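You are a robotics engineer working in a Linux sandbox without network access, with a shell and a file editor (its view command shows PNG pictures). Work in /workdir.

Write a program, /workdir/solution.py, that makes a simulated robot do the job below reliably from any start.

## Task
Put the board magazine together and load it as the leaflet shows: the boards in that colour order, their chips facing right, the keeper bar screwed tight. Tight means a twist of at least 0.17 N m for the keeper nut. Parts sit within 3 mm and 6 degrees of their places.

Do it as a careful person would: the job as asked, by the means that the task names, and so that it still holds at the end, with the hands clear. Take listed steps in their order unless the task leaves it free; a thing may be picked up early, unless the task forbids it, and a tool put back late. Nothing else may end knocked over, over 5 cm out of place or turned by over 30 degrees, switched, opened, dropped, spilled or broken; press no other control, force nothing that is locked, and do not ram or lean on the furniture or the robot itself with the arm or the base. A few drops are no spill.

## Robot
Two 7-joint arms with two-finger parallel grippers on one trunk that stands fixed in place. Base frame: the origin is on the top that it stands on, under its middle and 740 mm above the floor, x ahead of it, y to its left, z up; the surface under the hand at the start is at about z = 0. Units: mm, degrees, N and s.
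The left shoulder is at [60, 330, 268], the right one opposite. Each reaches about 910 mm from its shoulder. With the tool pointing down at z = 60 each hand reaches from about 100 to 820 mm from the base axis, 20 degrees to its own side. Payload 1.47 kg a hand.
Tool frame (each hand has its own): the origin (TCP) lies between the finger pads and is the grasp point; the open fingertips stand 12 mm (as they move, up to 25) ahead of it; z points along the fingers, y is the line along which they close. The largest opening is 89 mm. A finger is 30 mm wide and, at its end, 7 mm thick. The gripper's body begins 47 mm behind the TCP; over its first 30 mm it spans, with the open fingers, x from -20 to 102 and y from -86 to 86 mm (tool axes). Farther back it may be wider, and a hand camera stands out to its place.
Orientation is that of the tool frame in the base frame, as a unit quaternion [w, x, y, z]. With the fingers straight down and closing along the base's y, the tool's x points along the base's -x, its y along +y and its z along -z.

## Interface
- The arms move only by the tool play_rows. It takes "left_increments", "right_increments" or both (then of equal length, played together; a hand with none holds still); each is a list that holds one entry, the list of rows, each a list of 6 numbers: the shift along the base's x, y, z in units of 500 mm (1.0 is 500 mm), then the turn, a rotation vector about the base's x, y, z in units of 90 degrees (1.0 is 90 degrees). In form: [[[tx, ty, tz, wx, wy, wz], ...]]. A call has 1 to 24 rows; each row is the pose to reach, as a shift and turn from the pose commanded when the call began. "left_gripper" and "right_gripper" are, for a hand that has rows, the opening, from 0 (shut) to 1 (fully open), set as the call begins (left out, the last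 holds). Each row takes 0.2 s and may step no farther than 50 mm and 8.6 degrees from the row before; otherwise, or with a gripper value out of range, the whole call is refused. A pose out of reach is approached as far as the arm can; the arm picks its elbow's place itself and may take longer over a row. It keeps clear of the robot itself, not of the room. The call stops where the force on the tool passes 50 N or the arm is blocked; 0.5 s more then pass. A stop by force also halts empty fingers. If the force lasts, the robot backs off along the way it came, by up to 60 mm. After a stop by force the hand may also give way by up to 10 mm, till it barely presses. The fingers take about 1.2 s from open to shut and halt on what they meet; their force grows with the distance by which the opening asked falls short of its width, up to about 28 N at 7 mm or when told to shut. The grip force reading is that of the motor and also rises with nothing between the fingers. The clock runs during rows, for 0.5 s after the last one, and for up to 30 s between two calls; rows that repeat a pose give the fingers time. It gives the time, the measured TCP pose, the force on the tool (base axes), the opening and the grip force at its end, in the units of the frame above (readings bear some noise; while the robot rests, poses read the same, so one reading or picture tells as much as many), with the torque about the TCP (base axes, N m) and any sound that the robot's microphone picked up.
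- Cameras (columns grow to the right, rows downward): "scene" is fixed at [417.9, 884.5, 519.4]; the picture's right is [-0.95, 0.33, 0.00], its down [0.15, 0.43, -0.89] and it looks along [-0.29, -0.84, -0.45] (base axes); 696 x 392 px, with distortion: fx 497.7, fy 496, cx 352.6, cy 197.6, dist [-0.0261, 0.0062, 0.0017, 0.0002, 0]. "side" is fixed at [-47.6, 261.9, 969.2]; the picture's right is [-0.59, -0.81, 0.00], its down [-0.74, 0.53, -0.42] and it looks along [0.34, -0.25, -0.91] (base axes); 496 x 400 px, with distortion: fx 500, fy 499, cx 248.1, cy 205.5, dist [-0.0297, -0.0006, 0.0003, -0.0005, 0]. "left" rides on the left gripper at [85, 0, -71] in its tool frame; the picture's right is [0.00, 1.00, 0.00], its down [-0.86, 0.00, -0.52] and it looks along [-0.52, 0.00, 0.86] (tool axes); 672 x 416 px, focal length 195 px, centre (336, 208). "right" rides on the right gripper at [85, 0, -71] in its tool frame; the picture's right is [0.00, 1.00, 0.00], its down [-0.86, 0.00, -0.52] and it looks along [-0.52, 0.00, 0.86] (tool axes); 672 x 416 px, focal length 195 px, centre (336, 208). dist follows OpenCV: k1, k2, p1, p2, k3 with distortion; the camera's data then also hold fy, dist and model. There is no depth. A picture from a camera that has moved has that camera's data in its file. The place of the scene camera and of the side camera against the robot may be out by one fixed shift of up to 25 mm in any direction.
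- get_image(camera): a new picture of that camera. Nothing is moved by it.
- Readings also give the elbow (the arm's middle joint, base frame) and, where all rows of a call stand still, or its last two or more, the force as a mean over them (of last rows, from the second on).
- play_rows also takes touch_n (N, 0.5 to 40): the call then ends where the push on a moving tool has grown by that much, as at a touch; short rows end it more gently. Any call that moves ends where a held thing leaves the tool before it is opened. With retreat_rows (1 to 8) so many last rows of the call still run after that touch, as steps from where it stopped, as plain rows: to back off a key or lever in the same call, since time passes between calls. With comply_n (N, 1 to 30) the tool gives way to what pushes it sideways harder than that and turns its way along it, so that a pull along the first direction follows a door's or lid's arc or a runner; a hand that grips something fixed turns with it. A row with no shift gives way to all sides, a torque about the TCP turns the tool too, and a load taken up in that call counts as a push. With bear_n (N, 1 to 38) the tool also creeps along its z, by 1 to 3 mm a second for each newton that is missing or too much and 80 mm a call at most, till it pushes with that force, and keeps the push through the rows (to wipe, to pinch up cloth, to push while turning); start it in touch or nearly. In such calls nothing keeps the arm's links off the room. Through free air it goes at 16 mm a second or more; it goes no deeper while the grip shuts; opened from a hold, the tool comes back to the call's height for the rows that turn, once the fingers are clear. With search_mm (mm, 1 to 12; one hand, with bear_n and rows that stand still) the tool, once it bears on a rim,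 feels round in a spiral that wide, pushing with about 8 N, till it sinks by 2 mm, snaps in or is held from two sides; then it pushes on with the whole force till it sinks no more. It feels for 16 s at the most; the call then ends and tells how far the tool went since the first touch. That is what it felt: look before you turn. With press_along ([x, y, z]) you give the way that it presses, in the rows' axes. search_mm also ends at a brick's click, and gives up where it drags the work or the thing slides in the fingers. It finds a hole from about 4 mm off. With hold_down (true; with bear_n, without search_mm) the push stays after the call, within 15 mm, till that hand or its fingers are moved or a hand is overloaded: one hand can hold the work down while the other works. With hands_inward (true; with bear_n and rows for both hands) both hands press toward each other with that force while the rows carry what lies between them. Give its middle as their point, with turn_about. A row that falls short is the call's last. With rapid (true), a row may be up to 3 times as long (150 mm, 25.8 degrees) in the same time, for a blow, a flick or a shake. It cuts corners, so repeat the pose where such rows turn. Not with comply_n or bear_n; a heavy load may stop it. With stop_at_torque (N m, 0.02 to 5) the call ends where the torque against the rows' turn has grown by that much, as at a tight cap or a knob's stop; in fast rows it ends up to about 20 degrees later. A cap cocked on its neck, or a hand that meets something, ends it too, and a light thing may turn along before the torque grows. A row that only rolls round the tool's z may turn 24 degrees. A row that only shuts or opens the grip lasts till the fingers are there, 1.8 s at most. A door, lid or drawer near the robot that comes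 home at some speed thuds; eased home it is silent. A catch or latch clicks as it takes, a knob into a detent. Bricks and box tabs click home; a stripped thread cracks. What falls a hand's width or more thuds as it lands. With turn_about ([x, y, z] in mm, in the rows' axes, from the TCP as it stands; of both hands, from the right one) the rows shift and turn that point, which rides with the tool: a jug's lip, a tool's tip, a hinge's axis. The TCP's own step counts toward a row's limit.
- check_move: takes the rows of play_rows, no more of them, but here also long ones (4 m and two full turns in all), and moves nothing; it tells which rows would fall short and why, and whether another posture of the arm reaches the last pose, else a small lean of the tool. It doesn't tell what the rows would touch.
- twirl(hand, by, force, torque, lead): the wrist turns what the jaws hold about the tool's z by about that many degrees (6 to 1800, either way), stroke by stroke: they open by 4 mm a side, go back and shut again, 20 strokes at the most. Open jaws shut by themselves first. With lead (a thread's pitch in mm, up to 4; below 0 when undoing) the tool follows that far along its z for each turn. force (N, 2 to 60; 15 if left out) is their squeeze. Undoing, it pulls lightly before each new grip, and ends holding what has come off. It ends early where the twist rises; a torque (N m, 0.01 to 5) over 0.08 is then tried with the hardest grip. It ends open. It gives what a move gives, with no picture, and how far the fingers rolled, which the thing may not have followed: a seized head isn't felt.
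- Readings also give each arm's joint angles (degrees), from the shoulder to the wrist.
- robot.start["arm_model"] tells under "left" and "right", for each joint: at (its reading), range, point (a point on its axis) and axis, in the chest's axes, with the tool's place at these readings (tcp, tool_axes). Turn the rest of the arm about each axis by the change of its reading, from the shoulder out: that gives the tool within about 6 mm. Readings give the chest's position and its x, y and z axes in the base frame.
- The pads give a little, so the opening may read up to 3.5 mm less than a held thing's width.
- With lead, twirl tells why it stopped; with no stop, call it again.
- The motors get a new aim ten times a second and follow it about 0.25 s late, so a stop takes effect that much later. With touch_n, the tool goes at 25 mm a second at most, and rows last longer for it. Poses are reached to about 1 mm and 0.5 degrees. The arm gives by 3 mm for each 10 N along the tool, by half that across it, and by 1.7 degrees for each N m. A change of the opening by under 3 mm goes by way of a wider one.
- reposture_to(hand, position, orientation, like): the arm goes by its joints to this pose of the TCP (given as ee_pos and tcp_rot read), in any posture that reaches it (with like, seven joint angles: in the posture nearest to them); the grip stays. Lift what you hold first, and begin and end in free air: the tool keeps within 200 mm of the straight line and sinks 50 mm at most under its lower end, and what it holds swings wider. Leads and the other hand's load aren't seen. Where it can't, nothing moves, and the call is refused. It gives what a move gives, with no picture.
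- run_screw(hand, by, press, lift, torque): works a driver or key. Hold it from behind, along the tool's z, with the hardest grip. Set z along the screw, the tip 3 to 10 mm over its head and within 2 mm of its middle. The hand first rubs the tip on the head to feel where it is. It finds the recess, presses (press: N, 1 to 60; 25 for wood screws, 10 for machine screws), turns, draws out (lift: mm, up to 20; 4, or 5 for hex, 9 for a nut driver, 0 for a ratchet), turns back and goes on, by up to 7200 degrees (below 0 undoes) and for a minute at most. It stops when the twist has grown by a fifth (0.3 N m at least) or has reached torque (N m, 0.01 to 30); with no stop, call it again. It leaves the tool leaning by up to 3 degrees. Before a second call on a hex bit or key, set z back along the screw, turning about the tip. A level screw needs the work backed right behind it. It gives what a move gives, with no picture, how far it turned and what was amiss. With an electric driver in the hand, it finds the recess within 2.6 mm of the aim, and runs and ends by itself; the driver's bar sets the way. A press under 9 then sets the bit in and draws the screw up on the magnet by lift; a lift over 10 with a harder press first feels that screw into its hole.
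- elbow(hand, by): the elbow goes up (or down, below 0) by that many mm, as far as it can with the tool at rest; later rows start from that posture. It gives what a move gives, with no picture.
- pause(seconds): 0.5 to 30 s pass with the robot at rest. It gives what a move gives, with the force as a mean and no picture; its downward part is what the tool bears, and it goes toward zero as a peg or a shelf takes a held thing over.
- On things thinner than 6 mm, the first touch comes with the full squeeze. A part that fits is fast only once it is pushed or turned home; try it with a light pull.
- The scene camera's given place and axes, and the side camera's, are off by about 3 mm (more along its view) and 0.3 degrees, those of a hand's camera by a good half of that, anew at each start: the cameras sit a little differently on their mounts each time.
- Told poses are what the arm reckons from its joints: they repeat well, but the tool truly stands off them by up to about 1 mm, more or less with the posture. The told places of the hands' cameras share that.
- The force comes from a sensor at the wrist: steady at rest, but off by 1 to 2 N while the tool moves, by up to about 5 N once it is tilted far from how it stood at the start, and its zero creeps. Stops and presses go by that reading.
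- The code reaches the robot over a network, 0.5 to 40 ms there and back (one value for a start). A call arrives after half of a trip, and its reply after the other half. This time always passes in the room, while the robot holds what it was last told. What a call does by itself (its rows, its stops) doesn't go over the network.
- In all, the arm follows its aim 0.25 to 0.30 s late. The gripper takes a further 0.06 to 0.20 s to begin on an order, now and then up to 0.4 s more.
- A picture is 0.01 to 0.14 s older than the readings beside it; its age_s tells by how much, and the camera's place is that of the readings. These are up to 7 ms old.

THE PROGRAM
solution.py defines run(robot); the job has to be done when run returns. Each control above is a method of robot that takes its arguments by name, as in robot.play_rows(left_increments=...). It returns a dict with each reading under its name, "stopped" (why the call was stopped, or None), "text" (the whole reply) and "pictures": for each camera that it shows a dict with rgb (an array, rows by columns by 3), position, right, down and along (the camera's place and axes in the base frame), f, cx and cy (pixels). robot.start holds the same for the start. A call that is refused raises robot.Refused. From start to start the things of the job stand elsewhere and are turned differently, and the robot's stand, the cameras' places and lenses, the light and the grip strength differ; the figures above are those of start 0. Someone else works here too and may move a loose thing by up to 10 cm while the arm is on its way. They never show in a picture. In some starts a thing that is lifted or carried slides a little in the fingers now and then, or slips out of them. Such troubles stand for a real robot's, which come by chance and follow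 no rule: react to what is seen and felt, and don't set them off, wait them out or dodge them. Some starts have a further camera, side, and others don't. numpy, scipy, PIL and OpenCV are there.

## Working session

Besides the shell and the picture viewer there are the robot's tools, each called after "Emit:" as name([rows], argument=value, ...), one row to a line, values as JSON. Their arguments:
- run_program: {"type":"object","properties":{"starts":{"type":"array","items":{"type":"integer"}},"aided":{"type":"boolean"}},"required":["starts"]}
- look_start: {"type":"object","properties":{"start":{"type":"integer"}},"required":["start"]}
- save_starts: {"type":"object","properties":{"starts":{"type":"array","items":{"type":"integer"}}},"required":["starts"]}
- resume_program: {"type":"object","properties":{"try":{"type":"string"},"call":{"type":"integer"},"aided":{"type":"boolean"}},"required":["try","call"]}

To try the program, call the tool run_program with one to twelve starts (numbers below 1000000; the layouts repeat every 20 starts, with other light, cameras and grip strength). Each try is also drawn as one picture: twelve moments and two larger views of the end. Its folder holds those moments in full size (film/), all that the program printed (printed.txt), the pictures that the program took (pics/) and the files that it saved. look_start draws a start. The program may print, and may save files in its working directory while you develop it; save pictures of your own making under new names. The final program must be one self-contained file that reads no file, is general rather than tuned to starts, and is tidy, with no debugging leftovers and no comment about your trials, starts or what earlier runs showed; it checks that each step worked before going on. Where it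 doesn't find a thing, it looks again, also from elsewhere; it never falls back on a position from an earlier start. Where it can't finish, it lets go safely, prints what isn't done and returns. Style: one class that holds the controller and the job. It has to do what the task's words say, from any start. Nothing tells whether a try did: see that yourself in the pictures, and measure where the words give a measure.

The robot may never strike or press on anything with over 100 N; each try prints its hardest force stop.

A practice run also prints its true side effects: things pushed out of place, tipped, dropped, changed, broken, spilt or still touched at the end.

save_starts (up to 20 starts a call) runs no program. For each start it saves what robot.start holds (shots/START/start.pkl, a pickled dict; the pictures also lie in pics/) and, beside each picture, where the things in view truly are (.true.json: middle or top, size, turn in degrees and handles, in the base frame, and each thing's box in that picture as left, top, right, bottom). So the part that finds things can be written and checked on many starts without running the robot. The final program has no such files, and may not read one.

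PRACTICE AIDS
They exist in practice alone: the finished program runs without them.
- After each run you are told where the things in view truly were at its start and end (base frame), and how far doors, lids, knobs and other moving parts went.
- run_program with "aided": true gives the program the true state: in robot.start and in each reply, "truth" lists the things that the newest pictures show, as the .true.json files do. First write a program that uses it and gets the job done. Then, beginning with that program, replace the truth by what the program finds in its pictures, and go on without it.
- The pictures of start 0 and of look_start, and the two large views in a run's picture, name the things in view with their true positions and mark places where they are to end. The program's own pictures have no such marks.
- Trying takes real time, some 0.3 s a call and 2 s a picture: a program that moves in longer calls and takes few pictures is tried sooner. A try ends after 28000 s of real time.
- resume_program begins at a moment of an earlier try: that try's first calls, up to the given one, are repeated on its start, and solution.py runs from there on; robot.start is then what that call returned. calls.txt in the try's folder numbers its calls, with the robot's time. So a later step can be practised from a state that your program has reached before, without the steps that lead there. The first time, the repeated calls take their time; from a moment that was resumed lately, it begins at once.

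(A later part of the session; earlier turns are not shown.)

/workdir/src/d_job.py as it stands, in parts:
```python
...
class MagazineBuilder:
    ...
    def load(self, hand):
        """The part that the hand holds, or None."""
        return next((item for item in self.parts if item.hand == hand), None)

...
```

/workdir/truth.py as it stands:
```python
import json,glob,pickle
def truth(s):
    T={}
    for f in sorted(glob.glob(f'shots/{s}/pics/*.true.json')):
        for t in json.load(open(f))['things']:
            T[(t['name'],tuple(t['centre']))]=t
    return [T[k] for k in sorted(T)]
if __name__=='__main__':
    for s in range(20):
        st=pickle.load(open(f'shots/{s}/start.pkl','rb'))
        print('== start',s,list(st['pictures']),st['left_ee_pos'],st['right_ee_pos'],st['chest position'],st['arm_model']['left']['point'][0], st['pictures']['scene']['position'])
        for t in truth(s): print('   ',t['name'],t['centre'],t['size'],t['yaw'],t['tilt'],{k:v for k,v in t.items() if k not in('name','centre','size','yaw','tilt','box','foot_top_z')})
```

Emit:
run_program(starts=[201,202,204,206,208,209,210,212,216,217,219,227])

```text
start 201: the program ran to its end; ended at 1293 s after 597 calls; force stops 0; side effects: none; picture: runs/031_start201/film.png
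truly, at the start (base frame, mm): grooved wall middle [394.0, 120.0, 44.0], turned -90.0 degrees; grooved wall middle [366.0, 120.0, 44.0], turned 90.0 degrees; green finished board middle [360.0, 396.0, 52.0], turned 0.0 degrees; green finished board middle [280.0, -84.0, 52.0], turned 0.0 degrees; blue finished board middle [360.0, -164.0, 52.0], turned 0.0 degrees; red finished board middle [280.0, 316.0, 52.0], turned 0.0 degrees; green finished board middle [280.0, -164.0, 52.0], turned 0.0 degrees; blue finished board middle [280.0, 396.0, 52.0], turned 0.0 degrees; blue finished board middle [360.0, 316.0, 52.0], turned 0.0 degrees; red finished board middle [360.0, -84.0, 52.0], turned 0.0 degrees; end plate middle [198.0, 345.0, 30.0], turned -90.0 degrees; end plate middle [198.0, -105.0, 30.0], turned -90.0 degrees; keeper bar middle [322.0, 120.0, 20.0], turned -90.0 degrees; keeper nut middle [34.0, 207.0, 7.0], turned -114.0 degrees; keeper nut middle [152.0, -248.0, 7.0], turned 1.0 degrees; board magazine leaflet middle [539.0, 98.0, 133.0], turned -87.0 degrees
truly, at the end (base frame, mm): grooved wall middle [271.0, 120.0, 50.0], turned -90.0 degrees; grooved wall middle [197.0, 120.0, 50.0], turned 90.0 degrees; green finished board middle [234.0, 107.0, 72.0], turned 0.0 degrees; green finished board middle [234.0, 195.0, 72.0], turned 0.0 degrees; blue finished board middle [234.0, 151.0, 72.0], turned 0.0 degrees; red finished board middle [233.0, 41.0, 72.0], turned 0.0 degrees; green finished board middle [233.0, 173.0, 72.0], turned 0.0 degrees; blue finished board middle [233.0, 85.0, 72.0], turned 0.0 degrees; blue finished board middle [234.0, 63.0, 72.0], turned 0.0 degrees; red finished board middle [234.0, 129.0, 72.0], turned 0.0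 degrees; end plate middle [234.0, 215.0, 64.0], turned -180.0 degrees; end plate middle [234.0, 26.0, 64.0], turned 0.0 degrees; keeper bar middle [234.0, 120.0, 121.0], turned -90.0 degrees; keeper nut middle [234.0, 244.0, 132.0], turned -168.0 degrees; keeper nut middle [234.0, -4.0, 132.0], turned -20.0 degrees
the leaflet shows green, green, blue, red, green, blue, blue, red
the left hand has no free way; trying again
the left arm did not get there: it fell short; trying again
the magazine is built, loaded and screwed tight

start 202: the program ran to its end; ended at 1466 s after 678 calls; force stops 0; side effects: none; picture: runs/031_start202/film.png
truly, at the start (base frame, mm): grooved wall middle [394.0, 70.0, 44.0], turned -90.0 degrees; grooved wall middle [366.0, 70.0, 44.0], turned 90.0 degrees; green finished board middle [360.0, 346.0, 52.0], turned 0.0 degrees; green finished board middle [280.0, -134.0, 52.0], turned 0.0 degrees; blue finished board middle [360.0, -214.0, 52.0], turned 0.0 degrees; red finished board middle [280.0, 266.0, 52.0], turned 0.0 degrees; green finished board middle [280.0, -214.0, 52.0], turned 0.0 degrees; blue finished board middle [280.0, 346.0, 52.0], turned 0.0 degrees; blue finished board middle [360.0, 266.0, 52.0], turned 0.0 degrees; red finished board middle [360.0, -134.0, 52.0], turned 0.0 degrees; end plate middle [198.0, 295.0, 30.0], turned -90.0 degrees; end plate middle [198.0, -155.0, 30.0], turned -90.0 degrees; keeper bar middle [322.0, 70.0, 20.0], turned -90.0 degrees; keeper nut middle [463.0, 398.0, 7.0], turned 125.0 degrees; keeper nut middle [396.0, -268.0, 15.0], turned -56.0 degrees; board magazine leaflet middle [550.0, 98.0, 133.0], turned -93.0 degrees
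truly, at the end (base frame, mm): grooved wall middle [271.0, 70.0, 50.0], turned -90.0 degrees; grooved wall middle [197.0, 70.0, 50.0], turned 90.0 degrees; green finished board middle [233.0, 57.0, 72.0], turned 0.0 degrees; green finished board middle [234.0, 145.0, 72.0], turned 0.0 degrees; blue finished board middle [234.0, 101.0, 72.0], turned 0.0 degrees; red finished board middle [234.0, -9.0, 72.0], turned 0.0 degrees; green finished board middle [234.0, 123.0, 72.0], turned 0.0 degrees; blue finished board middle [234.0, 35.0, 72.0], turned 0.0 degrees; blue finished board middle [234.0, 13.0, 72.0], turned 0.0 degrees; red finished board middle [234.0, 79.0, 72.0], turned 0.0 degrees; end plate middle [234.0, 165.0, 64.0], turned 0.0 degrees; end plate middle [234.0, -24.0, 64.0], turned 0.0 degrees; keeper bar middle [234.0, 70.0, 121.0], turned -90.0 degrees; keeper nut middle [234.0, 194.0, 132.0], turned 33.0 degrees; keeper nut middle [234.0, -54.0, 132.0], turned -24.0 degrees
the leaflet shows green, green, blue, red, green, blue, blue, red
the end plate slipped out; trying again
the keeper bar slipped out; trying again
the magazine is built, loaded and screwed tight

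start 204: the program ran to its end; ended at 1328 s after 581 calls; force stops 0; side effects: none; picture: runs/031_start204/film.png
truly, at the start (base frame, mm): grooved wall middle [394.0, 120.0, 44.0], turned -90.0 degrees; grooved wall middle [366.0, 120.0, 44.0], turned 90.0 degrees; green finished board middle [360.0, 396.0, 52.0], turned 0.0 degrees; green finished board middle [280.0, -84.0, 52.0], turned 0.0 degrees; blue finished board middle [360.0, -164.0, 52.0], turned 0.0 degrees; red finished board middle [280.0, 316.0, 52.0], turned 0.0 degrees; green finished board middle [280.0, -164.0, 52.0], turned 0.0 degrees; blue finished board middle [280.0, 396.0, 52.0], turned 0.0 degrees; blue finished board middle [360.0, 316.0, 52.0], turned 0.0 degrees; red finished board middle [360.0, -84.0, 52.0], turned 0.0 degrees; end plate middle [198.0, 345.0, 30.0], turned -90.0 degrees; end plate middle [198.0, -105.0, 30.0], turned -90.0 degrees; keeper bar middle [322.0, 120.0, 20.0], turned -90.0 degrees; keeper nut middle [164.0, 488.0, 10.0], turned 6.0 degrees; keeper nut middle [70.0, -218.0, 7.0], turned -98.0 degrees; board magazine leaflet middle [542.0, 133.0, 133.0], turned -94.0 degrees
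truly, at the end (base frame, mm): grooved wall middle [271.0, 120.0, 50.0], turned -90.0 degrees; grooved wall middle [197.0, 120.0, 50.0], turned 90.0 degrees; green finished board middle [234.0, 107.0, 72.0], turned 0.0 degrees; green finished board middle [234.0, 195.0, 72.0], turned 0.0 degrees; blue finished board middle [234.0, 151.0, 72.0], turned 0.0 degrees; red finished board middle [234.0, 41.0, 72.0], turned 0.0 degrees; green finished board middle [234.0, 173.0, 72.0], turned 0.0 degrees; blue finished board middle [234.0, 85.0, 72.0], turned 0.0 degrees; blue finished board middle [234.0, 63.0, 72.0], turned 0.0 degrees; red finished board middle [234.0, 129.0, 72.0], turned 0.0 degrees; end plate middle [234.0, 215.0, 64.0], turned -180.0 degrees; end plate middle [234.0, 25.0, 64.0], turned 0.0 degrees; keeper bar middle [234.0, 120.0, 121.0], turned -90.0 degrees; keeper nut middle [234.0, 244.0, 132.0], turned -22.0 degrees; keeper nut middle [234.0, -4.0, 132.0], turned 168.0 degrees
the leaflet shows green, green, blue, red, green, blue, blue, red
the wall slipped out; trying again
the magazine is built, loaded and screwed tight

start 206: the program ran to its end; ended at 1227 s after 561 calls; force stops 0; side effects: none; picture: runs/031_start206/film.png
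truly, at the start (base frame, mm): grooved wall middle [444.0, 20.0, 44.0], turned -90.0 degrees; grooved wall middle [416.0, 20.0, 44.0], turned 90.0 degrees; green finished board middle [410.0, 296.0, 52.0], turned 0.0 degrees; green finished board middle [330.0, -184.0, 52.0], turned 0.0 degrees; blue finished board middle [410.0, -264.0, 52.0], turned 0.0 degrees; red finished board middle [330.0, 216.0, 52.0], turned 0.0 degrees; green finished board middle [330.0, -264.0, 52.0], turned 0.0 degrees; blue finished board middle [330.0, 296.0, 52.0], turned 0.0 degrees; blue finished board middle [410.0, 216.0, 52.0], turned 0.0 degrees; red finished board middle [410.0, -184.0, 52.0], turned 0.0 degrees; end plate middle [248.0, 245.0, 30.0], turned -90.0 degrees; end plate middle [248.0, -205.0, 30.0], turned -90.0 degrees; keeper bar middle [372.0, 20.0, 20.0], turned -90.0 degrees; keeper nut middle [533.0, 275.0, 7.0], turned 158.0 degrees; keeper nut middle [174.0, -312.0, 7.0], turned 143.0 degrees; board magazine leaflet middle [580.0, -27.0, 133.0], turned -89.0 degrees
truly, at the end (base frame, mm): grooved wall middle [321.0, 20.0, 50.0], turned -90.0 degrees; grooved wall middle [247.0, 20.0, 50.0], turned 90.0 degrees; green finished board middle [284.0, 7.0, 72.0], turned 0.0 degrees; green finished board middle [284.0, 95.0, 72.0], turned 0.0 degrees; blue finished board middle [284.0, 51.0, 72.0], turned 0.0 degrees; red finished board middle [283.0, -59.0, 72.0], turned 0.0 degrees; green finished board middle [284.0, 73.0, 72.0], turned 0.0 degrees; blue finished board middle [284.0, -15.0, 72.0], turned 0.0 degrees; blue finished board middle [284.0, -37.0, 72.0], turned 0.0 degrees; red finished board middle [284.0, 29.0, 72.0], turned 0.0 degrees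; end plate middle [284.0, 115.0, 64.0], turned -180.0 degrees; end plate middle [284.0, -75.0, 64.0], turned 0.0 degrees; keeper bar middle [284.0, 20.0, 121.0], turned -90.0 degrees; keeper nut middle [284.0, 144.0, 132.0], turned 82.0 degrees; keeper nut middle [284.0, -104.0, 132.0], turned 140.0 degrees
the leaflet shows green, green, blue, red, green, blue, blue, red
the magazine is built, loaded and screwed tight

start 208: the program ran to its end; ended at 1236 s after 542 calls; force stops 0; side effects: none; picture: runs/031_start208/film.png
truly, at the start (base frame, mm): grooved wall middle [394.0, 120.0, 44.0], turned -90.0 degrees; grooved wall middle [366.0, 120.0, 44.0], turned 90.0 degrees; green finished board middle [360.0, 396.0, 52.0], turned 0.0 degrees; green finished board middle [280.0, -84.0, 52.0], turned 0.0 degrees; blue finished board middle [360.0, -164.0, 52.0], turned 0.0 degrees; red finished board middle [280.0, 316.0, 52.0], turned 0.0 degrees; green finished board middle [280.0, -164.0, 52.0], turned 0.0 degrees; blue finished board middle [280.0, 396.0, 52.0], turned 0.0 degrees; blue finished board middle [360.0, 316.0, 52.0], turned 0.0 degrees; red finished board middle [360.0, -84.0, 52.0], turned 0.0 degrees; end plate middle [198.0, 345.0, 30.0], turned -90.0 degrees; end plate middle [198.0, -105.0, 30.0], turned -90.0 degrees; keeper bar middle [322.0, 120.0, 20.0], turned -90.0 degrees; keeper nut middle [282.0, 524.0, 7.0], turned 108.0 degrees; keeper nut middle [151.0, -66.0, 7.0], turned -158.0 degrees; board magazine leaflet middle [552.0, 83.0, 133.0], turned -88.0 degrees
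truly, at the end (base frame, mm): grooved wall middle [271.0, 120.0, 50.0], turned -90.0 degrees; grooved wall middle [197.0, 120.0, 50.0], turned 90.0 degrees; green finished board middle [233.0, 107.0, 72.0], turned 0.0 degrees; green finished board middle [234.0, 195.0, 72.0], turned 0.0 degrees; blue finished board middle [234.0, 151.0, 72.0], turned 0.0 degrees; red finished board middle [233.0, 41.0, 72.0], turned 0.0 degrees; green finished board middle [234.0, 173.0, 72.0], turned 0.0 degrees; blue finished board middle [234.0, 85.0, 72.0], turned 0.0 degrees; blue finished board middle [233.0, 63.0, 72.0], turned 0.0 degrees; red finished board middle [234.0, 129.0, 72.0], turned 0.0 degrees; end plate middle [234.0, 215.0, 64.0], turned 180.0 degrees; end plate middle [234.0, 25.0, 64.0], turned 0.0 degrees; keeper bar middle [233.0, 120.0, 121.0], turned -90.0 degrees; keeper nut middle [233.0, 244.0, 132.0], turned 14.0 degrees; keeper nut middle [234.0, -4.0, 132.0], turned 177.0 degrees
the leaflet shows green, green, blue, red, green, blue, blue, red
the magazine is built, loaded and screwed tight

start 209: the program ran to its end; ended at 1201 s after 576 calls; force stops 0; side effects: none; picture: runs/031_start209/film.png
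truly, at the start (base frame, mm): grooved wall middle [394.0, 120.0, 44.0], turned -90.0 degrees; grooved wall middle [366.0, 120.0, 44.0], turned 90.0 degrees; green finished board middle [360.0, 396.0, 52.0], turned 0.0 degrees; green finished board middle [280.0, -84.0, 52.0], turned 0.0 degrees; blue finished board middle [360.0, -164.0, 52.0], turned 0.0 degrees; red finished board middle [280.0, 316.0, 52.0], turned 0.0 degrees; green finished board middle [280.0, -164.0, 52.0], turned 0.0 degrees; blue finished board middle [280.0, 396.0, 52.0], turned 0.0 degrees; blue finished board middle [360.0, 316.0, 52.0], turned 0.0 degrees; red finished board middle [360.0, -84.0, 52.0], turned 0.0 degrees; end plate middle [198.0, 345.0, 30.0], turned -90.0 degrees; end plate middle [198.0, -105.0, 30.0], turned -90.0 degrees; keeper bar middle [322.0, 120.0, 20.0], turned -90.0 degrees; keeper nut middle [121.0, 199.0, 7.0], turned -35.0 degrees; keeper nut middle [176.0, -234.0, 15.0], turned -153.0 degrees; board magazine leaflet middle [543.0, 64.0, 133.0], turned -94.0 degrees
truly, at the end (base frame, mm): grooved wall middle [271.0, 120.0, 50.0], turned -90.0 degrees; grooved wall middle [197.0, 120.0, 50.0], turned 90.0 degrees; green finished board middle [234.0, 107.0, 72.0], turned 0.0 degrees; green finished board middle [234.0, 195.0, 72.0], turned 0.0 degrees; blue finished board middle [234.0, 151.0, 72.0], turned 0.0 degrees; red finished board middle [234.0, 41.0, 72.0], turned 0.0 degrees; green finished board middle [234.0, 173.0, 72.0], turned 0.0 degrees; blue finished board middle [234.0, 85.0, 72.0], turned 0.0 degrees; blue finished board middle [235.0, 63.0, 72.0], turned 0.0 degrees; red finished board middle [234.0, 129.0, 72.0], turned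 0.0 degrees; end plate middle [234.0, 215.0, 64.0], turned -180.0 degrees; end plate middle [234.0, 25.0, 64.0], turned 0.0 degrees; keeper bar middle [234.0, 120.0, 121.0], turned -90.0 degrees; keeper nut middle [234.0, 244.0, 132.0], turned -93.0 degrees; keeper nut middle [234.0, -4.0, 132.0], turned -147.0 degrees
the leaflet shows green, green, blue, red, green, blue, blue, red
the magazine is built, loaded and screwed tight

start 210: the program ran to its end; ended at 1227 s after 546 calls; force stops 0; side effects: none; picture: runs/031_start210/film.png
truly, at the start (base frame, mm): grooved wall middle [394.0, 120.0, 44.0], turned -90.0 degrees; grooved wall middle [366.0, 120.0, 44.0], turned 90.0 degrees; green finished board middle [360.0, 396.0, 52.0], turned 0.0 degrees; green finished board middle [280.0, -84.0, 52.0], turned 0.0 degrees; blue finished board middle [360.0, -164.0, 52.0], turned 0.0 degrees; red finished board middle [280.0, 316.0, 52.0], turned 0.0 degrees; green finished board middle [280.0, -164.0, 52.0], turned 0.0 degrees; blue finished board middle [280.0, 396.0, 52.0], turned 0.0 degrees; blue finished board middle [360.0, 316.0, 52.0], turned 0.0 degrees; red finished board middle [360.0, -84.0, 52.0], turned 0.0 degrees; end plate middle [198.0, 345.0, 30.0], turned -90.0 degrees; end plate middle [198.0, -105.0, 30.0], turned -90.0 degrees; keeper bar middle [322.0, 120.0, 20.0], turned -90.0 degrees; keeper nut middle [382.0, 442.0, 15.0], turned 123.0 degrees; keeper nut middle [403.0, -27.0, 15.0], turned 59.0 degrees; board magazine leaflet middle [558.0, 191.0, 133.0], turned -92.0 degrees
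truly, at the end (base frame, mm): grooved wall middle [271.0, 120.0, 50.0], turned -90.0 degrees; grooved wall middle [197.0, 120.0, 50.0], turned 90.0 degrees; green finished board middle [234.0, 107.0, 72.0], turned 0.0 degrees; green finished board middle [234.0, 195.0, 72.0], turned 0.0 degrees; blue finished board middle [234.0, 151.0, 72.0], turned 0.0 degrees; red finished board middle [233.0, 41.0, 72.0], turned 0.0 degrees; green finished board middle [234.0, 173.0, 72.0], turned 0.0 degrees; blue finished board middle [234.0, 85.0, 72.0], turned 0.0 degrees; blue finished board middle [234.0, 63.0, 72.0], turned 0.0 degrees; red finished board middle [234.0, 129.0, 72.0], turned 0.0 degrees; end plate middle [234.0, 215.0, 64.0], turned -180.0 degrees; end plate middle [234.0, 25.0, 64.0], turned 0.0 degrees; keeper bar middle [234.0, 120.0, 121.0], turned -90.0 degrees; keeper nut middle [234.0, 244.0, 132.0], turned 37.0 degrees; keeper nut middle [234.0, -4.0, 132.0], turned 62.0 degrees
the leaflet shows green, green, blue, red, green, blue, blue, red
the magazine is built, loaded and screwed tight

start 212: the program ran to its end; ended at 1231 s after 560 calls; force stops 0; side effects: none; picture: runs/031_start212/film.png
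truly, at the start (base frame, mm): grooved wall middle [394.0, 70.0, 44.0], turned -90.0 degrees; grooved wall middle [366.0, 70.0, 44.0], turned 90.0 degrees; green finished board middle [360.0, 346.0, 52.0], turned 0.0 degrees; green finished board middle [280.0, -134.0, 52.0], turned 0.0 degrees; blue finished board middle [360.0, -214.0, 52.0], turned 0.0 degrees; red finished board middle [280.0, 266.0, 52.0], turned 0.0 degrees; green finished board middle [280.0, -214.0, 52.0], turned 0.0 degrees; blue finished board middle [280.0, 346.0, 52.0], turned 0.0 degrees; blue finished board middle [360.0, 266.0, 52.0], turned 0.0 degrees; red finished board middle [360.0, -134.0, 52.0], turned 0.0 degrees; end plate middle [198.0, 295.0, 30.0], turned -90.0 degrees; end plate middle [198.0, -155.0, 30.0], turned -90.0 degrees; keeper bar middle [322.0, 70.0, 20.0], turned -90.0 degrees; keeper nut middle [180.0, 464.0, 7.0], turned -67.0 degrees; keeper nut middle [218.0, -278.0, 15.0], turned 87.0 degrees; board magazine leaflet middle [553.0, 48.0, 133.0], turned -90.0 degrees
truly, at the end (base frame, mm): grooved wall middle [271.0, 70.0, 50.0], turned -90.0 degrees; grooved wall middle [197.0, 70.0, 50.0], turned 90.0 degrees; green finished board middle [234.0, 57.0, 72.0], turned 0.0 degrees; green finished board middle [234.0, 145.0, 72.0], turned 0.0 degrees; blue finished board middle [234.0, 101.0, 72.0], turned 0.0 degrees; red finished board middle [234.0, -9.0, 72.0], turned 0.0 degrees; green finished board middle [234.0, 123.0, 72.0], turned 0.0 degrees; blue finished board middle [234.0, 35.0, 72.0], turned 0.0 degrees; blue finished board middle [234.0, 13.0, 72.0], turned 0.0 degrees; red finished board middle [234.0, 79.0, 72.0], turned 0.0 degrees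; end plate middle [234.0, 165.0, 64.0], turned -180.0 degrees; end plate middle [234.0, -25.0, 64.0], turned 0.0 degrees; keeper bar middle [234.0, 70.0, 121.0], turned -90.0 degrees; keeper nut middle [234.0, 194.0, 132.0], turned -145.0 degrees; keeper nut middle [234.0, -54.0, 132.0], turned 82.0 degrees
the leaflet shows green, green, blue, red, green, blue, blue, red
the magazine is built, loaded and screwed tight

start 216: the program ran to its end; ended at 899 s after 525 calls; force stops 0; side effects: none; picture: runs/031_start216/film.png
truly, at the start (base frame, mm): grooved wall middle [444.0, 170.0, 44.0], turned -90.0 degrees; grooved wall middle [416.0, 170.0, 44.0], turned 90.0 degrees; green finished board middle [410.0, 446.0, 52.0], turned 0.0 degrees; green finished board middle [330.0, -34.0, 52.0], turned 0.0 degrees; blue finished board middle [410.0, -114.0, 52.0], turned 0.0 degrees; red finished board middle [330.0, 366.0, 52.0], turned 0.0 degrees; green finished board middle [330.0, -114.0, 52.0], turned 0.0 degrees; blue finished board middle [330.0, 446.0, 52.0], turned 0.0 degrees; blue finished board middle [410.0, 366.0, 52.0], turned 0.0 degrees; red finished board middle [410.0, -34.0, 52.0], turned 0.0 degrees; end plate middle [248.0, 395.0, 30.0], turned -90.0 degrees; end plate middle [248.0, -55.0, 30.0], turned -90.0 degrees; keeper bar middle [372.0, 170.0, 20.0], turned -90.0 degrees; keeper nut middle [218.0, 442.0, 15.0], turned 86.0 degrees; keeper nut middle [93.0, 87.0, 7.0], turned 150.0 degrees; board magazine leaflet middle [595.0, 135.0, 133.0], turned -87.0 degrees
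truly, at the end (base frame, mm): grooved wall middle [321.0, 170.0, 50.0], turned -90.0 degrees; grooved wall middle [247.0, 170.0, 50.0], turned 90.0 degrees; green finished board middle [283.0, 157.0, 72.0], turned 0.0 degrees; green finished board middle [284.0, 245.0, 72.0], turned 0.0 degrees; blue finished board middle [284.0, 201.0, 72.0], turned 0.0 degrees; red finished board middle [284.0, 91.0, 72.0], turned 0.0 degrees; green finished board middle [283.0, 223.0, 72.0], turned 0.0 degrees; blue finished board middle [284.0, 135.0, 72.0], turned 0.0 degrees; blue finished board middle [284.0, 113.0, 72.0], turned 0.0 degrees; red finished board middle [284.0, 179.0, 72.0], turned 0.0 degrees; end plate middle [284.0, 265.0, 64.0], turned -180.0 degrees; end plate middle [284.0, 75.0, 64.0], turned 0.0 degrees; keeper bar middle [284.0, 170.0, 121.0], turned -90.0 degrees; keeper nut middle [218.0, 442.0, 15.0], turned 86.0 degrees; keeper nut middle [93.0, 87.0, 7.0], turned 150.0 degrees
the leaflet shows green, green, blue, red, green, blue, blue, red
stopped, as the keeper nut is nowhere to be seen. Not done: the keeper nuts

start 217: the program ran to its end; ended at 1181 s after 526 calls; force stops 0; side effects: none; picture: runs/031_start217/film.png
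truly, at the start (base frame, mm): grooved wall middle [444.0, 170.0, 44.0], turned -90.0 degrees; grooved wall middle [416.0, 170.0, 44.0], turned 90.0 degrees; green finished board middle [410.0, 446.0, 52.0], turned 0.0 degrees; green finished board middle [330.0, -34.0, 52.0], turned 0.0 degrees; blue finished board middle [410.0, -114.0, 52.0], turned 0.0 degrees; red finished board middle [330.0, 366.0, 52.0], turned 0.0 degrees; green finished board middle [330.0, -114.0, 52.0], turned 0.0 degrees; blue finished board middle [330.0, 446.0, 52.0], turned 0.0 degrees; blue finished board middle [410.0, 366.0, 52.0], turned 0.0 degrees; red finished board middle [410.0, -34.0, 52.0], turned 0.0 degrees; end plate middle [248.0, 395.0, 30.0], turned -90.0 degrees; end plate middle [248.0, -55.0, 30.0], turned -90.0 degrees; keeper bar middle [372.0, 170.0, 20.0], turned -90.0 degrees; keeper nut middle [147.0, 451.0, 7.0], turned 105.0 degrees; keeper nut middle [106.0, 83.0, 7.0], turned -20.0 degrees; beige kit board middle [340.0, 170.0, 10.0], turned -90.0 degrees
truly, at the end (base frame, mm): grooved wall middle [321.0, 170.0, 50.0], turned -90.0 degrees; grooved wall middle [247.0, 170.0, 50.0], turned 90.0 degrees; green finished board middle [284.0, 157.0, 72.0], turned 0.0 degrees; green finished board middle [284.0, 245.0, 72.0], turned 0.0 degrees; blue finished board middle [284.0, 201.0, 72.0], turned 0.0 degrees; red finished board middle [283.0, 91.0, 72.0], turned 0.0 degrees; green finished board middle [284.0, 223.0, 72.0], turned 0.0 degrees; blue finished board middle [284.0, 135.0, 72.0], turned 0.0 degrees; blue finished board middle [283.0, 113.0, 72.0], turned 0.0 degrees; red finished board middle [284.0, 179.0, 72.0], turned 0.0 degrees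; end plate middle [284.0, 265.0, 64.0], turned -180.0 degrees; end plate middle [283.0, 75.0, 64.0], turned 0.0 degrees; keeper bar middle [283.0, 170.0, 121.0], turned -90.0 degrees; keeper nut middle [284.0, 294.0, 132.0], turned 13.0 degrees; keeper nut middle [283.0, 46.0, 132.0], turned -67.0 degrees
the leaflet shows green, green, blue, red, green, blue, blue, red
the magazine is built, loaded and screwed tight

start 219: the program ran to its end; ended at 1227 s after 565 calls; force stops 0; side effects: none; picture: runs/031_start219/film.png
truly, at the start (base frame, mm): grooved wall middle [394.0, 120.0, 44.0], turned -90.0 degrees; grooved wall middle [366.0, 120.0, 44.0], turned 90.0 degrees; green finished board middle [360.0, 396.0, 52.0], turned 0.0 degrees; green finished board middle [280.0, -84.0, 52.0], turned 0.0 degrees; blue finished board middle [360.0, -164.0, 52.0], turned 0.0 degrees; red finished board middle [280.0, 316.0, 52.0], turned 0.0 degrees; green finished board middle [280.0, -164.0, 52.0], turned 0.0 degrees; blue finished board middle [280.0, 396.0, 52.0], turned 0.0 degrees; blue finished board middle [360.0, 316.0, 52.0], turned 0.0 degrees; red finished board middle [360.0, -84.0, 52.0], turned 0.0 degrees; end plate middle [198.0, 345.0, 30.0], turned -90.0 degrees; end plate middle [198.0, -105.0, 30.0], turned -90.0 degrees; keeper bar middle [322.0, 120.0, 20.0], turned -90.0 degrees; keeper nut middle [262.0, 534.0, 7.0], turned -137.0 degrees; keeper nut middle [278.0, -290.0, 7.0], turned -41.0 degrees; board magazine leaflet middle [550.0, 85.0, 133.0], turned -90.0 degrees
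truly, at the end (base frame, mm): grooved wall middle [271.0, 120.0, 50.0], turned -90.0 degrees; grooved wall middle [197.0, 120.0, 50.0], turned 90.0 degrees; green finished board middle [233.0, 107.0, 72.0], turned 0.0 degrees; green finished board middle [233.0, 195.0, 72.0], turned 0.0 degrees; blue finished board middle [234.0, 151.0, 72.0], turned 0.0 degrees; red finished board middle [234.0, 41.0, 72.0], turned 0.0 degrees; green finished board middle [233.0, 173.0, 72.0], turned 0.0 degrees; blue finished board middle [234.0, 85.0, 72.0], turned 0.0 degrees; blue finished board middle [234.0, 63.0, 72.0], turned 0.0 degrees; red finished board middle [234.0, 129.0, 72.0], turned 0.0 degrees; end plate middle [234.0, 215.0, 64.0], turned 180.0 degrees; end plate middle [234.0, 26.0, 64.0], turned 0.0 degrees; keeper bar middle [234.0, 121.0, 121.0], turned -90.0 degrees; keeper nut middle [234.0, 244.0, 132.0], turned 78.0 degrees; keeper nut middle [234.0, -4.0, 132.0], turned -11.0 degrees
the leaflet shows green, green, blue, red, green, blue, blue, red
the fingers did not get hold of the keeper nut; trying again
the magazine is built, loaded and screwed tight

start 227: the program ran to its end; ended at 1284 s after 594 calls; force stops 0; side effects: none; picture: runs/031_start227/film.png
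truly, at the start (base frame, mm): grooved wall middle [394.0, 170.0, 44.0], turned -90.0 degrees; grooved wall middle [366.0, 170.0, 44.0], turned 90.0 degrees; green finished board middle [360.0, 446.0, 52.0], turned 0.0 degrees; green finished board middle [280.0, -34.0, 52.0], turned 0.0 degrees; blue finished board middle [360.0, -114.0, 52.0], turned 0.0 degrees; red finished board middle [280.0, 366.0, 52.0], turned 0.0 degrees; green finished board middle [280.0, -114.0, 52.0], turned 0.0 degrees; blue finished board middle [280.0, 446.0, 52.0], turned 0.0 degrees; blue finished board middle [360.0, 366.0, 52.0], turned 0.0 degrees; red finished board middle [360.0, -34.0, 52.0], turned 0.0 degrees; end plate middle [198.0, 395.0, 30.0], turned -90.0 degrees; end plate middle [198.0, -55.0, 30.0], turned -90.0 degrees; keeper bar middle [322.0, 170.0, 20.0], turned -90.0 degrees; keeper nut middle [235.0, 512.0, 15.0], turned -152.0 degrees; keeper nut middle [79.0, -234.0, 7.0], turned -135.0 degrees; board magazine leaflet middle [551.0, 133.0, 133.0], turned -93.0 degrees
truly, at the end (base frame, mm): grooved wall middle [271.0, 170.0, 50.0], turned -90.0 degrees; grooved wall middle [197.0, 170.0, 50.0], turned 90.0 degrees; green finished board middle [233.0, 157.0, 72.0], turned 0.0 degrees; green finished board middle [234.0, 245.0, 72.0], turned 0.0 degrees; blue finished board middle [233.0, 201.0, 72.0], turned 0.0 degrees; red finished board middle [234.0, 91.0, 72.0], turned 0.0 degrees; green finished board middle [233.0, 223.0, 72.0], turned 0.0 degrees; blue finished board middle [234.0, 135.0, 72.0], turned 0.0 degrees; blue finished board middle [234.0, 113.0, 72.0], turned 0.0 degrees; red finished board middle [234.0, 179.0, 72.0], turned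 0.0 degrees; end plate middle [234.0, 265.0, 64.0], turned 180.0 degrees; end plate middle [234.0, 75.0, 64.0], turned 0.0 degrees; keeper bar middle [234.0, 171.0, 121.0], turned -90.0 degrees; keeper nut middle [233.0, 294.0, 132.0], turned 115.0 degrees; keeper nut middle [234.0, 46.0, 132.0], turned 143.0 degrees
the leaflet shows green, green, blue, red, green, blue, blue, red
the left hand has no free way; trying again
the magazine is built, loaded and screwed tight
```

```bash
cd /workdir
ls runs/031_start216; ls runs/031_start216/pics | tail -60 | grep png | tr '\n' ' '; tail -90 runs/031_start216/calls.txt | cut -c1-110 | grep -n "get_image" | tail -32 | tr '\n' ';'; cat dev.py
```

```text
calls.txt
film
film.png
pics
printed.txt
solution.py
434_left.png 443_left.png 444_right.png 446_left.png 447_right.png 449_left.png 450_right.png 456_left.png 457_right.png 462_left.png 467_left.png 473_left.png 479_left.png 484_left.png 487_left.png 495_right.png 500_right.png 503_right.png 512_left.png 517_left.png 522_left.png 529_left.png 534_left.png 537_left.png 545_right.png 551_right.png 554_right.png 562_left.png 567_left.png 573_left.png 2:437 708.6 s get_image;5:440 713.3 s get_image;12:447 727.7 s get_image;17:452 739.2 s get_image;20:455 743.7 s get_image;28:463 763.9 s get_image;33:468 772.1 s get_image;38:473 782.6 s get_image;44:479 800.9 s get_image;49:484 812.9 s get_image;52:487 817.5 s get_image;60:495 831.0 s get_image;65:500 842.5 s get_image;68:503 847.1 s get_image;76:511 868.7 s get_image;81:516 877.0 s get_image;86:521 887.4 s get_image;import pickle,sys,time,importlib.util,glob
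open('/workdir/_core.py','w').write(''.join(open(f).read() for f in sorted(glob.glob('/workdir/src/[a-z]_*.py'))))
from _core import *
np.set_printoptions(precision=2,suppress=True,linewidth=200)
from truth import truth
def start(s): return pickle.load(open(f'/workdir/shots/{s}/start.pkl','rb'))
def origin(s):
    b=[t for t in truth(s) if t['name']=='keeper bar'][0]['centre']; return np.array([b[0]-88,b[1],0.])
def tpose(p,R): return frame(p,*np.array(R).T)
def qpose(p,q): return tpose(p,Rotation.from_quat([*q[1:],q[0]]).as_matrix())
def initial():
    P=[]
    for x,y,c in [(46,-200,'green'),(46,-280,'green'),(126,-280,'blue'),(126,-200,'red'),(126,280,'green'),(46,280,'blue'),(126,200,'blue'),(46,200,'red')]:
        P.append((shift(x,y,8)@turn(x=4)@shift(z=44),board_solids(c)))
    for s in (1,-1): P.append((shift(-36,s*225,30)@turn(z=90),plate_solids()))
    P.append((shift(129.5,0,44)@turn(z=90),wall_solids())); P.append((shift(162.5,0,44)@turn(z=-90),wall_solids()))
    P.append((shift(88,0,20)@turn(z=90),bar_solids()))
    return P
def draw(view,solids,others,sc=2,sp=3,im=None,col=(0,255,255)):
    if im is None: im=cv2.resize(np.clip(255*(view.rgb[:,:,::-1]/255)**.8,0,255).astype(np.uint8),None,fx=sc,fy=sc,interpolation=cv2.INTER_CUBIC)
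    for p in outline(view,solids,others,sp)[1]:
        q=np.round((p+.5)*sc-.5).astype(int); im[max(q[1],0):q[1]+1+(sc>1),max(q[0],0):q[0]+1+(sc>1)]=col
    return im
def from_truth(t,O):
    n=t['name']; c=np.array(t['centre'])-O
    if 'wall' in n:
        T=shift(*c)@turn(z=t['yaw'])@shift(y=1.5); return T,wall_solids()
    if 'plate' in n: return shift(*c)@turn(z=t['yaw']),plate_solids()
    if 'finished board' in n:
        T=shift(*c)@turn(z=t['yaw'])@turn(x=4 if t['tilt']>=4 else 0)@shift(y=1.65); return T,board_solids(n.split()[0])
    if n=='keeper bar': return shift(*c)@turn(z=90),bar_solids()
    if n=='keeper nut': return shift(*c),nut_solids()
def crop_montage(ims,cols):
    while len(ims)%cols: ims.append(ims[0]*0)
    return np.vstack([np.hstack(ims[i:i+cols]) for i in range(0,len(ims),cols)])
KINDS={k.name:k for k in (WALL,PLATE,BOARD,BAR,NUT)}
def solids_of(name,col): return {'wall':wall_solids,'end plate':plate_solids,'keeper bar':bar_solids,'keeper nut':nut_solids}[name]() if name!='board' else board_solids(col or 'unknown')
_RUNS={}
def load(run,k):
    if run not in _RUNS: _RUNS[run]=pickle.load(open(f'/workdir/runs/{run}/views.pkl' if '_' in run else f'/workdir/m/views{run}.pkl','rb'))
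    d=_RUNS[run][k]; T=d['told']
    v=make_view(dict(rgb=cv2.imdecode(d['rgb'],1),position=T[:3,3],right=T[:3,0],down=T[:3,1],along=T[:3,2],f=d['focal'],cx=d['centre'][0]+.5,cy=d['centre'][1]+.5))
    v.pose,v.robot,v.leaflet,v.kit,v.hand,v.t=d['pose'],d['robot'],d['leaflet'],d['kit'],d['hand'],d['t']
    v.robot=v.robot.copy(); v.robot['paint']='unknown'
    v.parts=[SimpleNamespace(kind=KINDS[n],solids=solids_of(n,c),pose=p,hand=h,colour=c) for n,c,p,h in d['parts']]
    return v
def things(v,*wo): return joined(KIT,KIT_FITTINGS,v.leaflet,*(placed(p.pose,p.solids) for i,p in enumerate(v.parts) if p.pose is not None and i not in wo))
def crop(v,im,at,sc,w,h):
    c=((project(v,np.array(at,float))[0]+.5)*sc).astype(int); c=np.clip(c,0,im.shape[1::-1])+800; im=cv2.copyMakeBorder(im,800,800,800,800,0)
    return im[c[1]-h//2:c[1]+h//2,c[0]-w//2:c[0]+w//2]
def label(im,t): return cv2.putText(im.copy(),str(t),(4,14),0,.5,(255,255,255),1)
```

```bash
cd /workdir; sed -n '/^def compare/,/^def rests_of\|^def read_leaflet/p' src/c_vision.py | head -150
```

```text
def compare(view, known, sought):
    """Notes in the view how far away the known things are at each pixel, and how unlike them the pixel looks.
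    On wide level faces smaller changes tell, and a pixel that looks like the rest of its face counts below zero.
    The leaflet is left out where its drawings could pass for the kind of part that is sought."""
    stride, scene, (height, width) = 4, joined(known, view.robot), view.rgb.shape[:2]
    rows, columns = np.mgrid[stride / 2:height:stride, stride / 2:width:stride] - 0.5
    rays = rays_through(view, np.column_stack([columns.ravel(), rows.ravel()]))
    reach, hit = (np.concatenate(column).reshape(rows.shape) for column in zip(
        *(cast(view.pose[:3, 3], some, scene) for some in np.array_split(rays, 8))))
    paints, reach = np.append(scene['paint'], 'unknown')[hit], np.minimum(reach, 2000)
    paints[(reach > 900) | (paints == 'steel') | (paints == 'paper') & (sought not in (BOARD, PLATE))] = 'unknown'
    level = view.pose[2, 3] + reach * rays[:, 2].reshape(rows.shape) > scene['box'][hit, 2, 2:].sum(-1) - 0.1

    def enlarged(coarse):
        return cv2.resize(coarse.astype(np.float32), (width, height), interpolation=cv2.INTER_NEAREST)

    view.depth, view.odd = enlarged(reach), np.ones((height, width), np.float32)
    for paint in np.unique(paints):
        near = cv2.dilate(enlarged(paints == paint), np.ones((7, 7))) > 0
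        view.odd[near] = np.minimum(view.odd[near], misfit(view.tint[near], TINT[paint]) if paint in TINT else 0)
    smooth = cv2.blur(view.tint, (3, 3))
    for paint in ('table', 'beige', 'grey', 'foam'):
        face = cv2.erode(enlarged((paints == paint) & level), np.ones((7, 7))) > 0
        bare = smooth[face & (view.odd < 0.7)]
        if len(bare) > 300:
            change = smooth[face] - np.median(bare[bare[:, 0] >= np.percentile(bare[:, 0], 65)], 0)
            darker = np.minimum(-change[:, 0] / 0.07, 1.7) * (paint == 'grey' and sought is WALL)
            unlike = np.maximum(length(change[:, 1:], axis=1) / 0.07, darker)
            view.odd[face] = np.clip(1.4 * np.maximum(unlike, 1 + view.odd[face] ** 2) - 1.8, -0.4, 1)


def evidence(views, solids):
    """In pixels: how much better the solids explain what the compared views show than the known things do."""
    total, tints = 0.0, np.array([TINT[paint] for paint in solids['paint']])
    for view in views:
        corners, depth = project(view, moved(solids['box'], EDGES[False][:, 0]).reshape(-1, 3))
        low, high = np.clip([corners.min(0), corners.max(0) + 1], 0, view.rgb.shape[1::-1]).astype(int)
        rows, columns = np.mgrid[low[1]:high[1], low[0]:high[0]].reshape(2, -1)
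        if len(rows) and depth.min() > 5:
            reach, hit = cast(view.pose[:3, 3], rays_through(view, np.column_stack([columns, rows])), solids)
            gain = view.odd[rows, columns] - misfit(view.tint[rows, columns], tints[hit])
            total += gain[(reach < view.depth[rows, columns] + 5) & (solids['paint'][hit] != 'steel')].sum()
    return total


def surface(piece, random, count=90):
    """Points spread over a solid's surface, with outward normals as long as the area that each stands for."""
    half = length(piece['box'][:3, :3], axis=0)
    areas = 8 * half.prod() / half
    axis = random.choice(3, count, p=areas / areas.sum())
    points = random.uniform(-1, 1, (count, 3))
    normals = np.eye(3)[axis] * np.sign(points)
    points = np.where(normals, normals, points)
    if piece['round']:
        points[:, :2] = unit(points[:, :2]) * np.abs(points[:, :2]).max(1, keepdims=True)
        normals[axis < 2] = points[axis < 2] * (1, 1, 0)
    return moved(piece['box'], points), normals * areas.sum() / count


def search_poses(views, bulk):
    """Rough poses for one solid anywhere in the compared views: a swarm of poses closes in on the
    unexplained pixels of its colour. Gives the best few that differ."""
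    random = np.random.default_rng(0)
    points, normals = surface(bulk, random)
    gains = [view.odd - misfit(view.tint, TINT[bulk['paint']]) for view in views]
    seeds = []
    for view, gain in zip(views, gains):
        rows, columns = np.nonzero(cv2.erode(gain, np.ones((3, 3))) > 0.4)
        rays = rays_through(view, np.column_stack([columns, rows]))
        seeds.append(view.pose[:3, 3] + rays * view.depth[rows, columns, None]
                     - rays / np.maximum(-rays[:, 2:], 0.3) * random.exponential(20, (len(rays), 1)))
    seeds = np.vstack(seeds)
    if len(seeds) < 8:
        return []

    def scores(poses):
        at, outward = moved(poses, points), normals @ poses[:, :3, :3].swapaxes(1, 2)
        total = -20.0 * np.maximum(-at[..., 2].min(1), 0) - 2.0 * poses[:, 2, 3]
        for view, gain in zip(views, gains):
            pixels, depth = project(view, at)
            facing = np.maximum((outward * (view.pose[:3, 3] - at)).sum(2), 0)
            area = facing * view.focal ** 2 / np.maximum(depth, 60) ** 3
            shown = in_picture(view, pixels) & (depth > 20) & (depth < sample(view.depth, pixels) + 5)
            total += (sample(gain, pixels) * area * shown).sum(1)
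        return total

    def random_poses(turns, places):
        poses = np.tile(np.eye(4), (len(places), 1, 1))
        poses[:, :3, :3], poses[:, :3, 3] = turns.as_matrix(), places
        return poses

    angles = random.uniform(0, 360, (3000, 3))
    angles[:2000, 1] = 90 * random.integers(2, size=2000)
    angles[:1500, 2] = 0
    places = seeds[random.integers(len(seeds), size=3000)]
    swarm = random_poses(Rotation.from_euler('ZXY', angles, degrees=True), places)
    swarm = swarm[np.argsort(-scores(swarm))[:150]]
    for scale in np.geomspace(1, 0.06, 18):
        steps = random.normal(size=(len(swarm) * 12, 6)) * scale * (12, 12, 12, 20, 20, 20)
        steps[::12] = 0
        tried = np.repeat(swarm, 12, 0) @ random_poses(Rotation.from_rotvec(steps[:, 3:], degrees=True), steps[:, :3])
        score = scores(tried).reshape(-1, 12)
        best = (12 * np.arange(len(swarm)) + score.argmax(1))[np.argsort(-score.max(1))]
        swarm = tried[best[:max(30, int(0.85 * len(best)))]]
    different = []
    for pose in swarm:
        if all(length((pose - other)[:3, 3]) > 12 or np.abs(np.diag(pose[:3, :3].T @ other[:3, :3])).max() < 0.96
               for other in different):
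            different.append(pose)
    return different[:5]


def ranked_fits(views, solids, known, guesses, spread, pivot=None):
    """Fits the solids from each guessed pose. For each it gives the pose, the share of its outline that is seen
    and its evidence; first for the one that explains the compared views best."""
    fits = [fit_pose(views, solids, known, guess, spread, pivot) for guess in guesses]
    return sorted(((pose, seen, evidence(views, placed(pose, solids))) for pose, seen in fits),
                  key=lambda fit: -fit[2] * (1 + fit[1]))


def settled_bar(views, known, rests):
    """The bar's pose, from the ways in which it may rest. Its roll is hard to see, so a lower rest counts for more."""
    fits = [ranked_fits(views, bar_solids(lean_of(rest)), known, [rest], (6, 1, 0.7, 1, 0.5, 0.5))[0] for rest in rests]
    pose = max(fits, key=lambda fit: fit[2] * (1 + fit[1]) * 0.96 ** fit[0][2, 3])[0]
    return pose if pose[1, 0] > 0 else pose @ turn(z=180)


def edge_score(views, solids, known):
    """How well the details of the solids show: an outline point counts for them where the picture changes as
    expected and against them where it does not; a crease within one paint counts where it shows."""
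    total = 0.0
    for view in views:
        _, pixels, normal, contrast = outline(view, solids, known, 2.0)
        if len(pixels):
            tints = profiles(view.tint, pixels, normal, np.arange(-1, 1.1, 0.5))
            change, size = tints[:, :-4] - tints[:, 4:], length(contrast, axis=1)
            along = np.einsum('nsc,nc->ns', change, unit(contrast))
            match = (along - 0.8 * length(change - along[..., None] * unit(contrast)[:, None], axis=2)).max(1)
            total += np.clip(match[size > 0] / size[size > 0] / 0.1 - 1, -1, 1).sum()
            total += np.clip(np.abs(change[size == 0, :, 0]).max(1) / 0.02 - 1, 0, 1).sum()
    return total


def best_by_edges(views, solids, known, guesses, spread, pivot):
    """Fits the solids from guesses that fill much the same space. Gives the pose whose details show best,
    and the share of its outline that is seen."""
    fits = [fit_pose(views, solids, known, guess, spread, pivot) for guess in guesses]
    return max(fits, key=lambda fit: edge_score(views, placed(fit[0], solids), known))
```

```bash
cd /workdir; python3 - <<'E'
import cv2,numpy as np,json,glob
fs=['462_left','467_left','473_left','479_left','484_left','487_left','495_right','500_right','503_right','512_left','517_left','522_left']
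ims=[]
P=np.array([[218,442,15.],[93,87,7.]])
for f in fs:
    im=cv2.imread(f'runs/031_start216/pics/{f}.png'); j=json.load(open(f'runs/031_start216/pics/{f}.json'))
    if f==fs[0]: print(j)
    pos=np.array(j['position']);R=np.array([j['right'],j['down'],j['along']])
    for p in P:
        q=R@(p-pos)
        if q[2]>0: cv2.circle(im,(int(336+195*q[0]/q[2]),int(208+195*q[1]/q[2])),int(195*30/q[2]),(0,255,255),1)
    cv2.putText(im,f+' '+str(pos.round()),(4,16),0,.55,(255,255,255),1); ims.append(cv2.resize(im,None,fx=.75,fy=.75,interpolation=cv2.INTER_AREA))
cv2.imwrite('v/a.png',np.vstack([np.hstack(ims[i:i+3]) for i in range(0,12,3)]))
E
```

```text
{'position': [349.9, 440.3, 100.6], 'right': [0.0026, -1.0, 0.0066], 'down': [-0.5539, 0.0041, 0.8326], 'along': [-0.8326, -0.0058, -0.5537], 'f': 195.1, 'cx': 336.0, 'cy': 208.0, 'age_s': 0.117}
```

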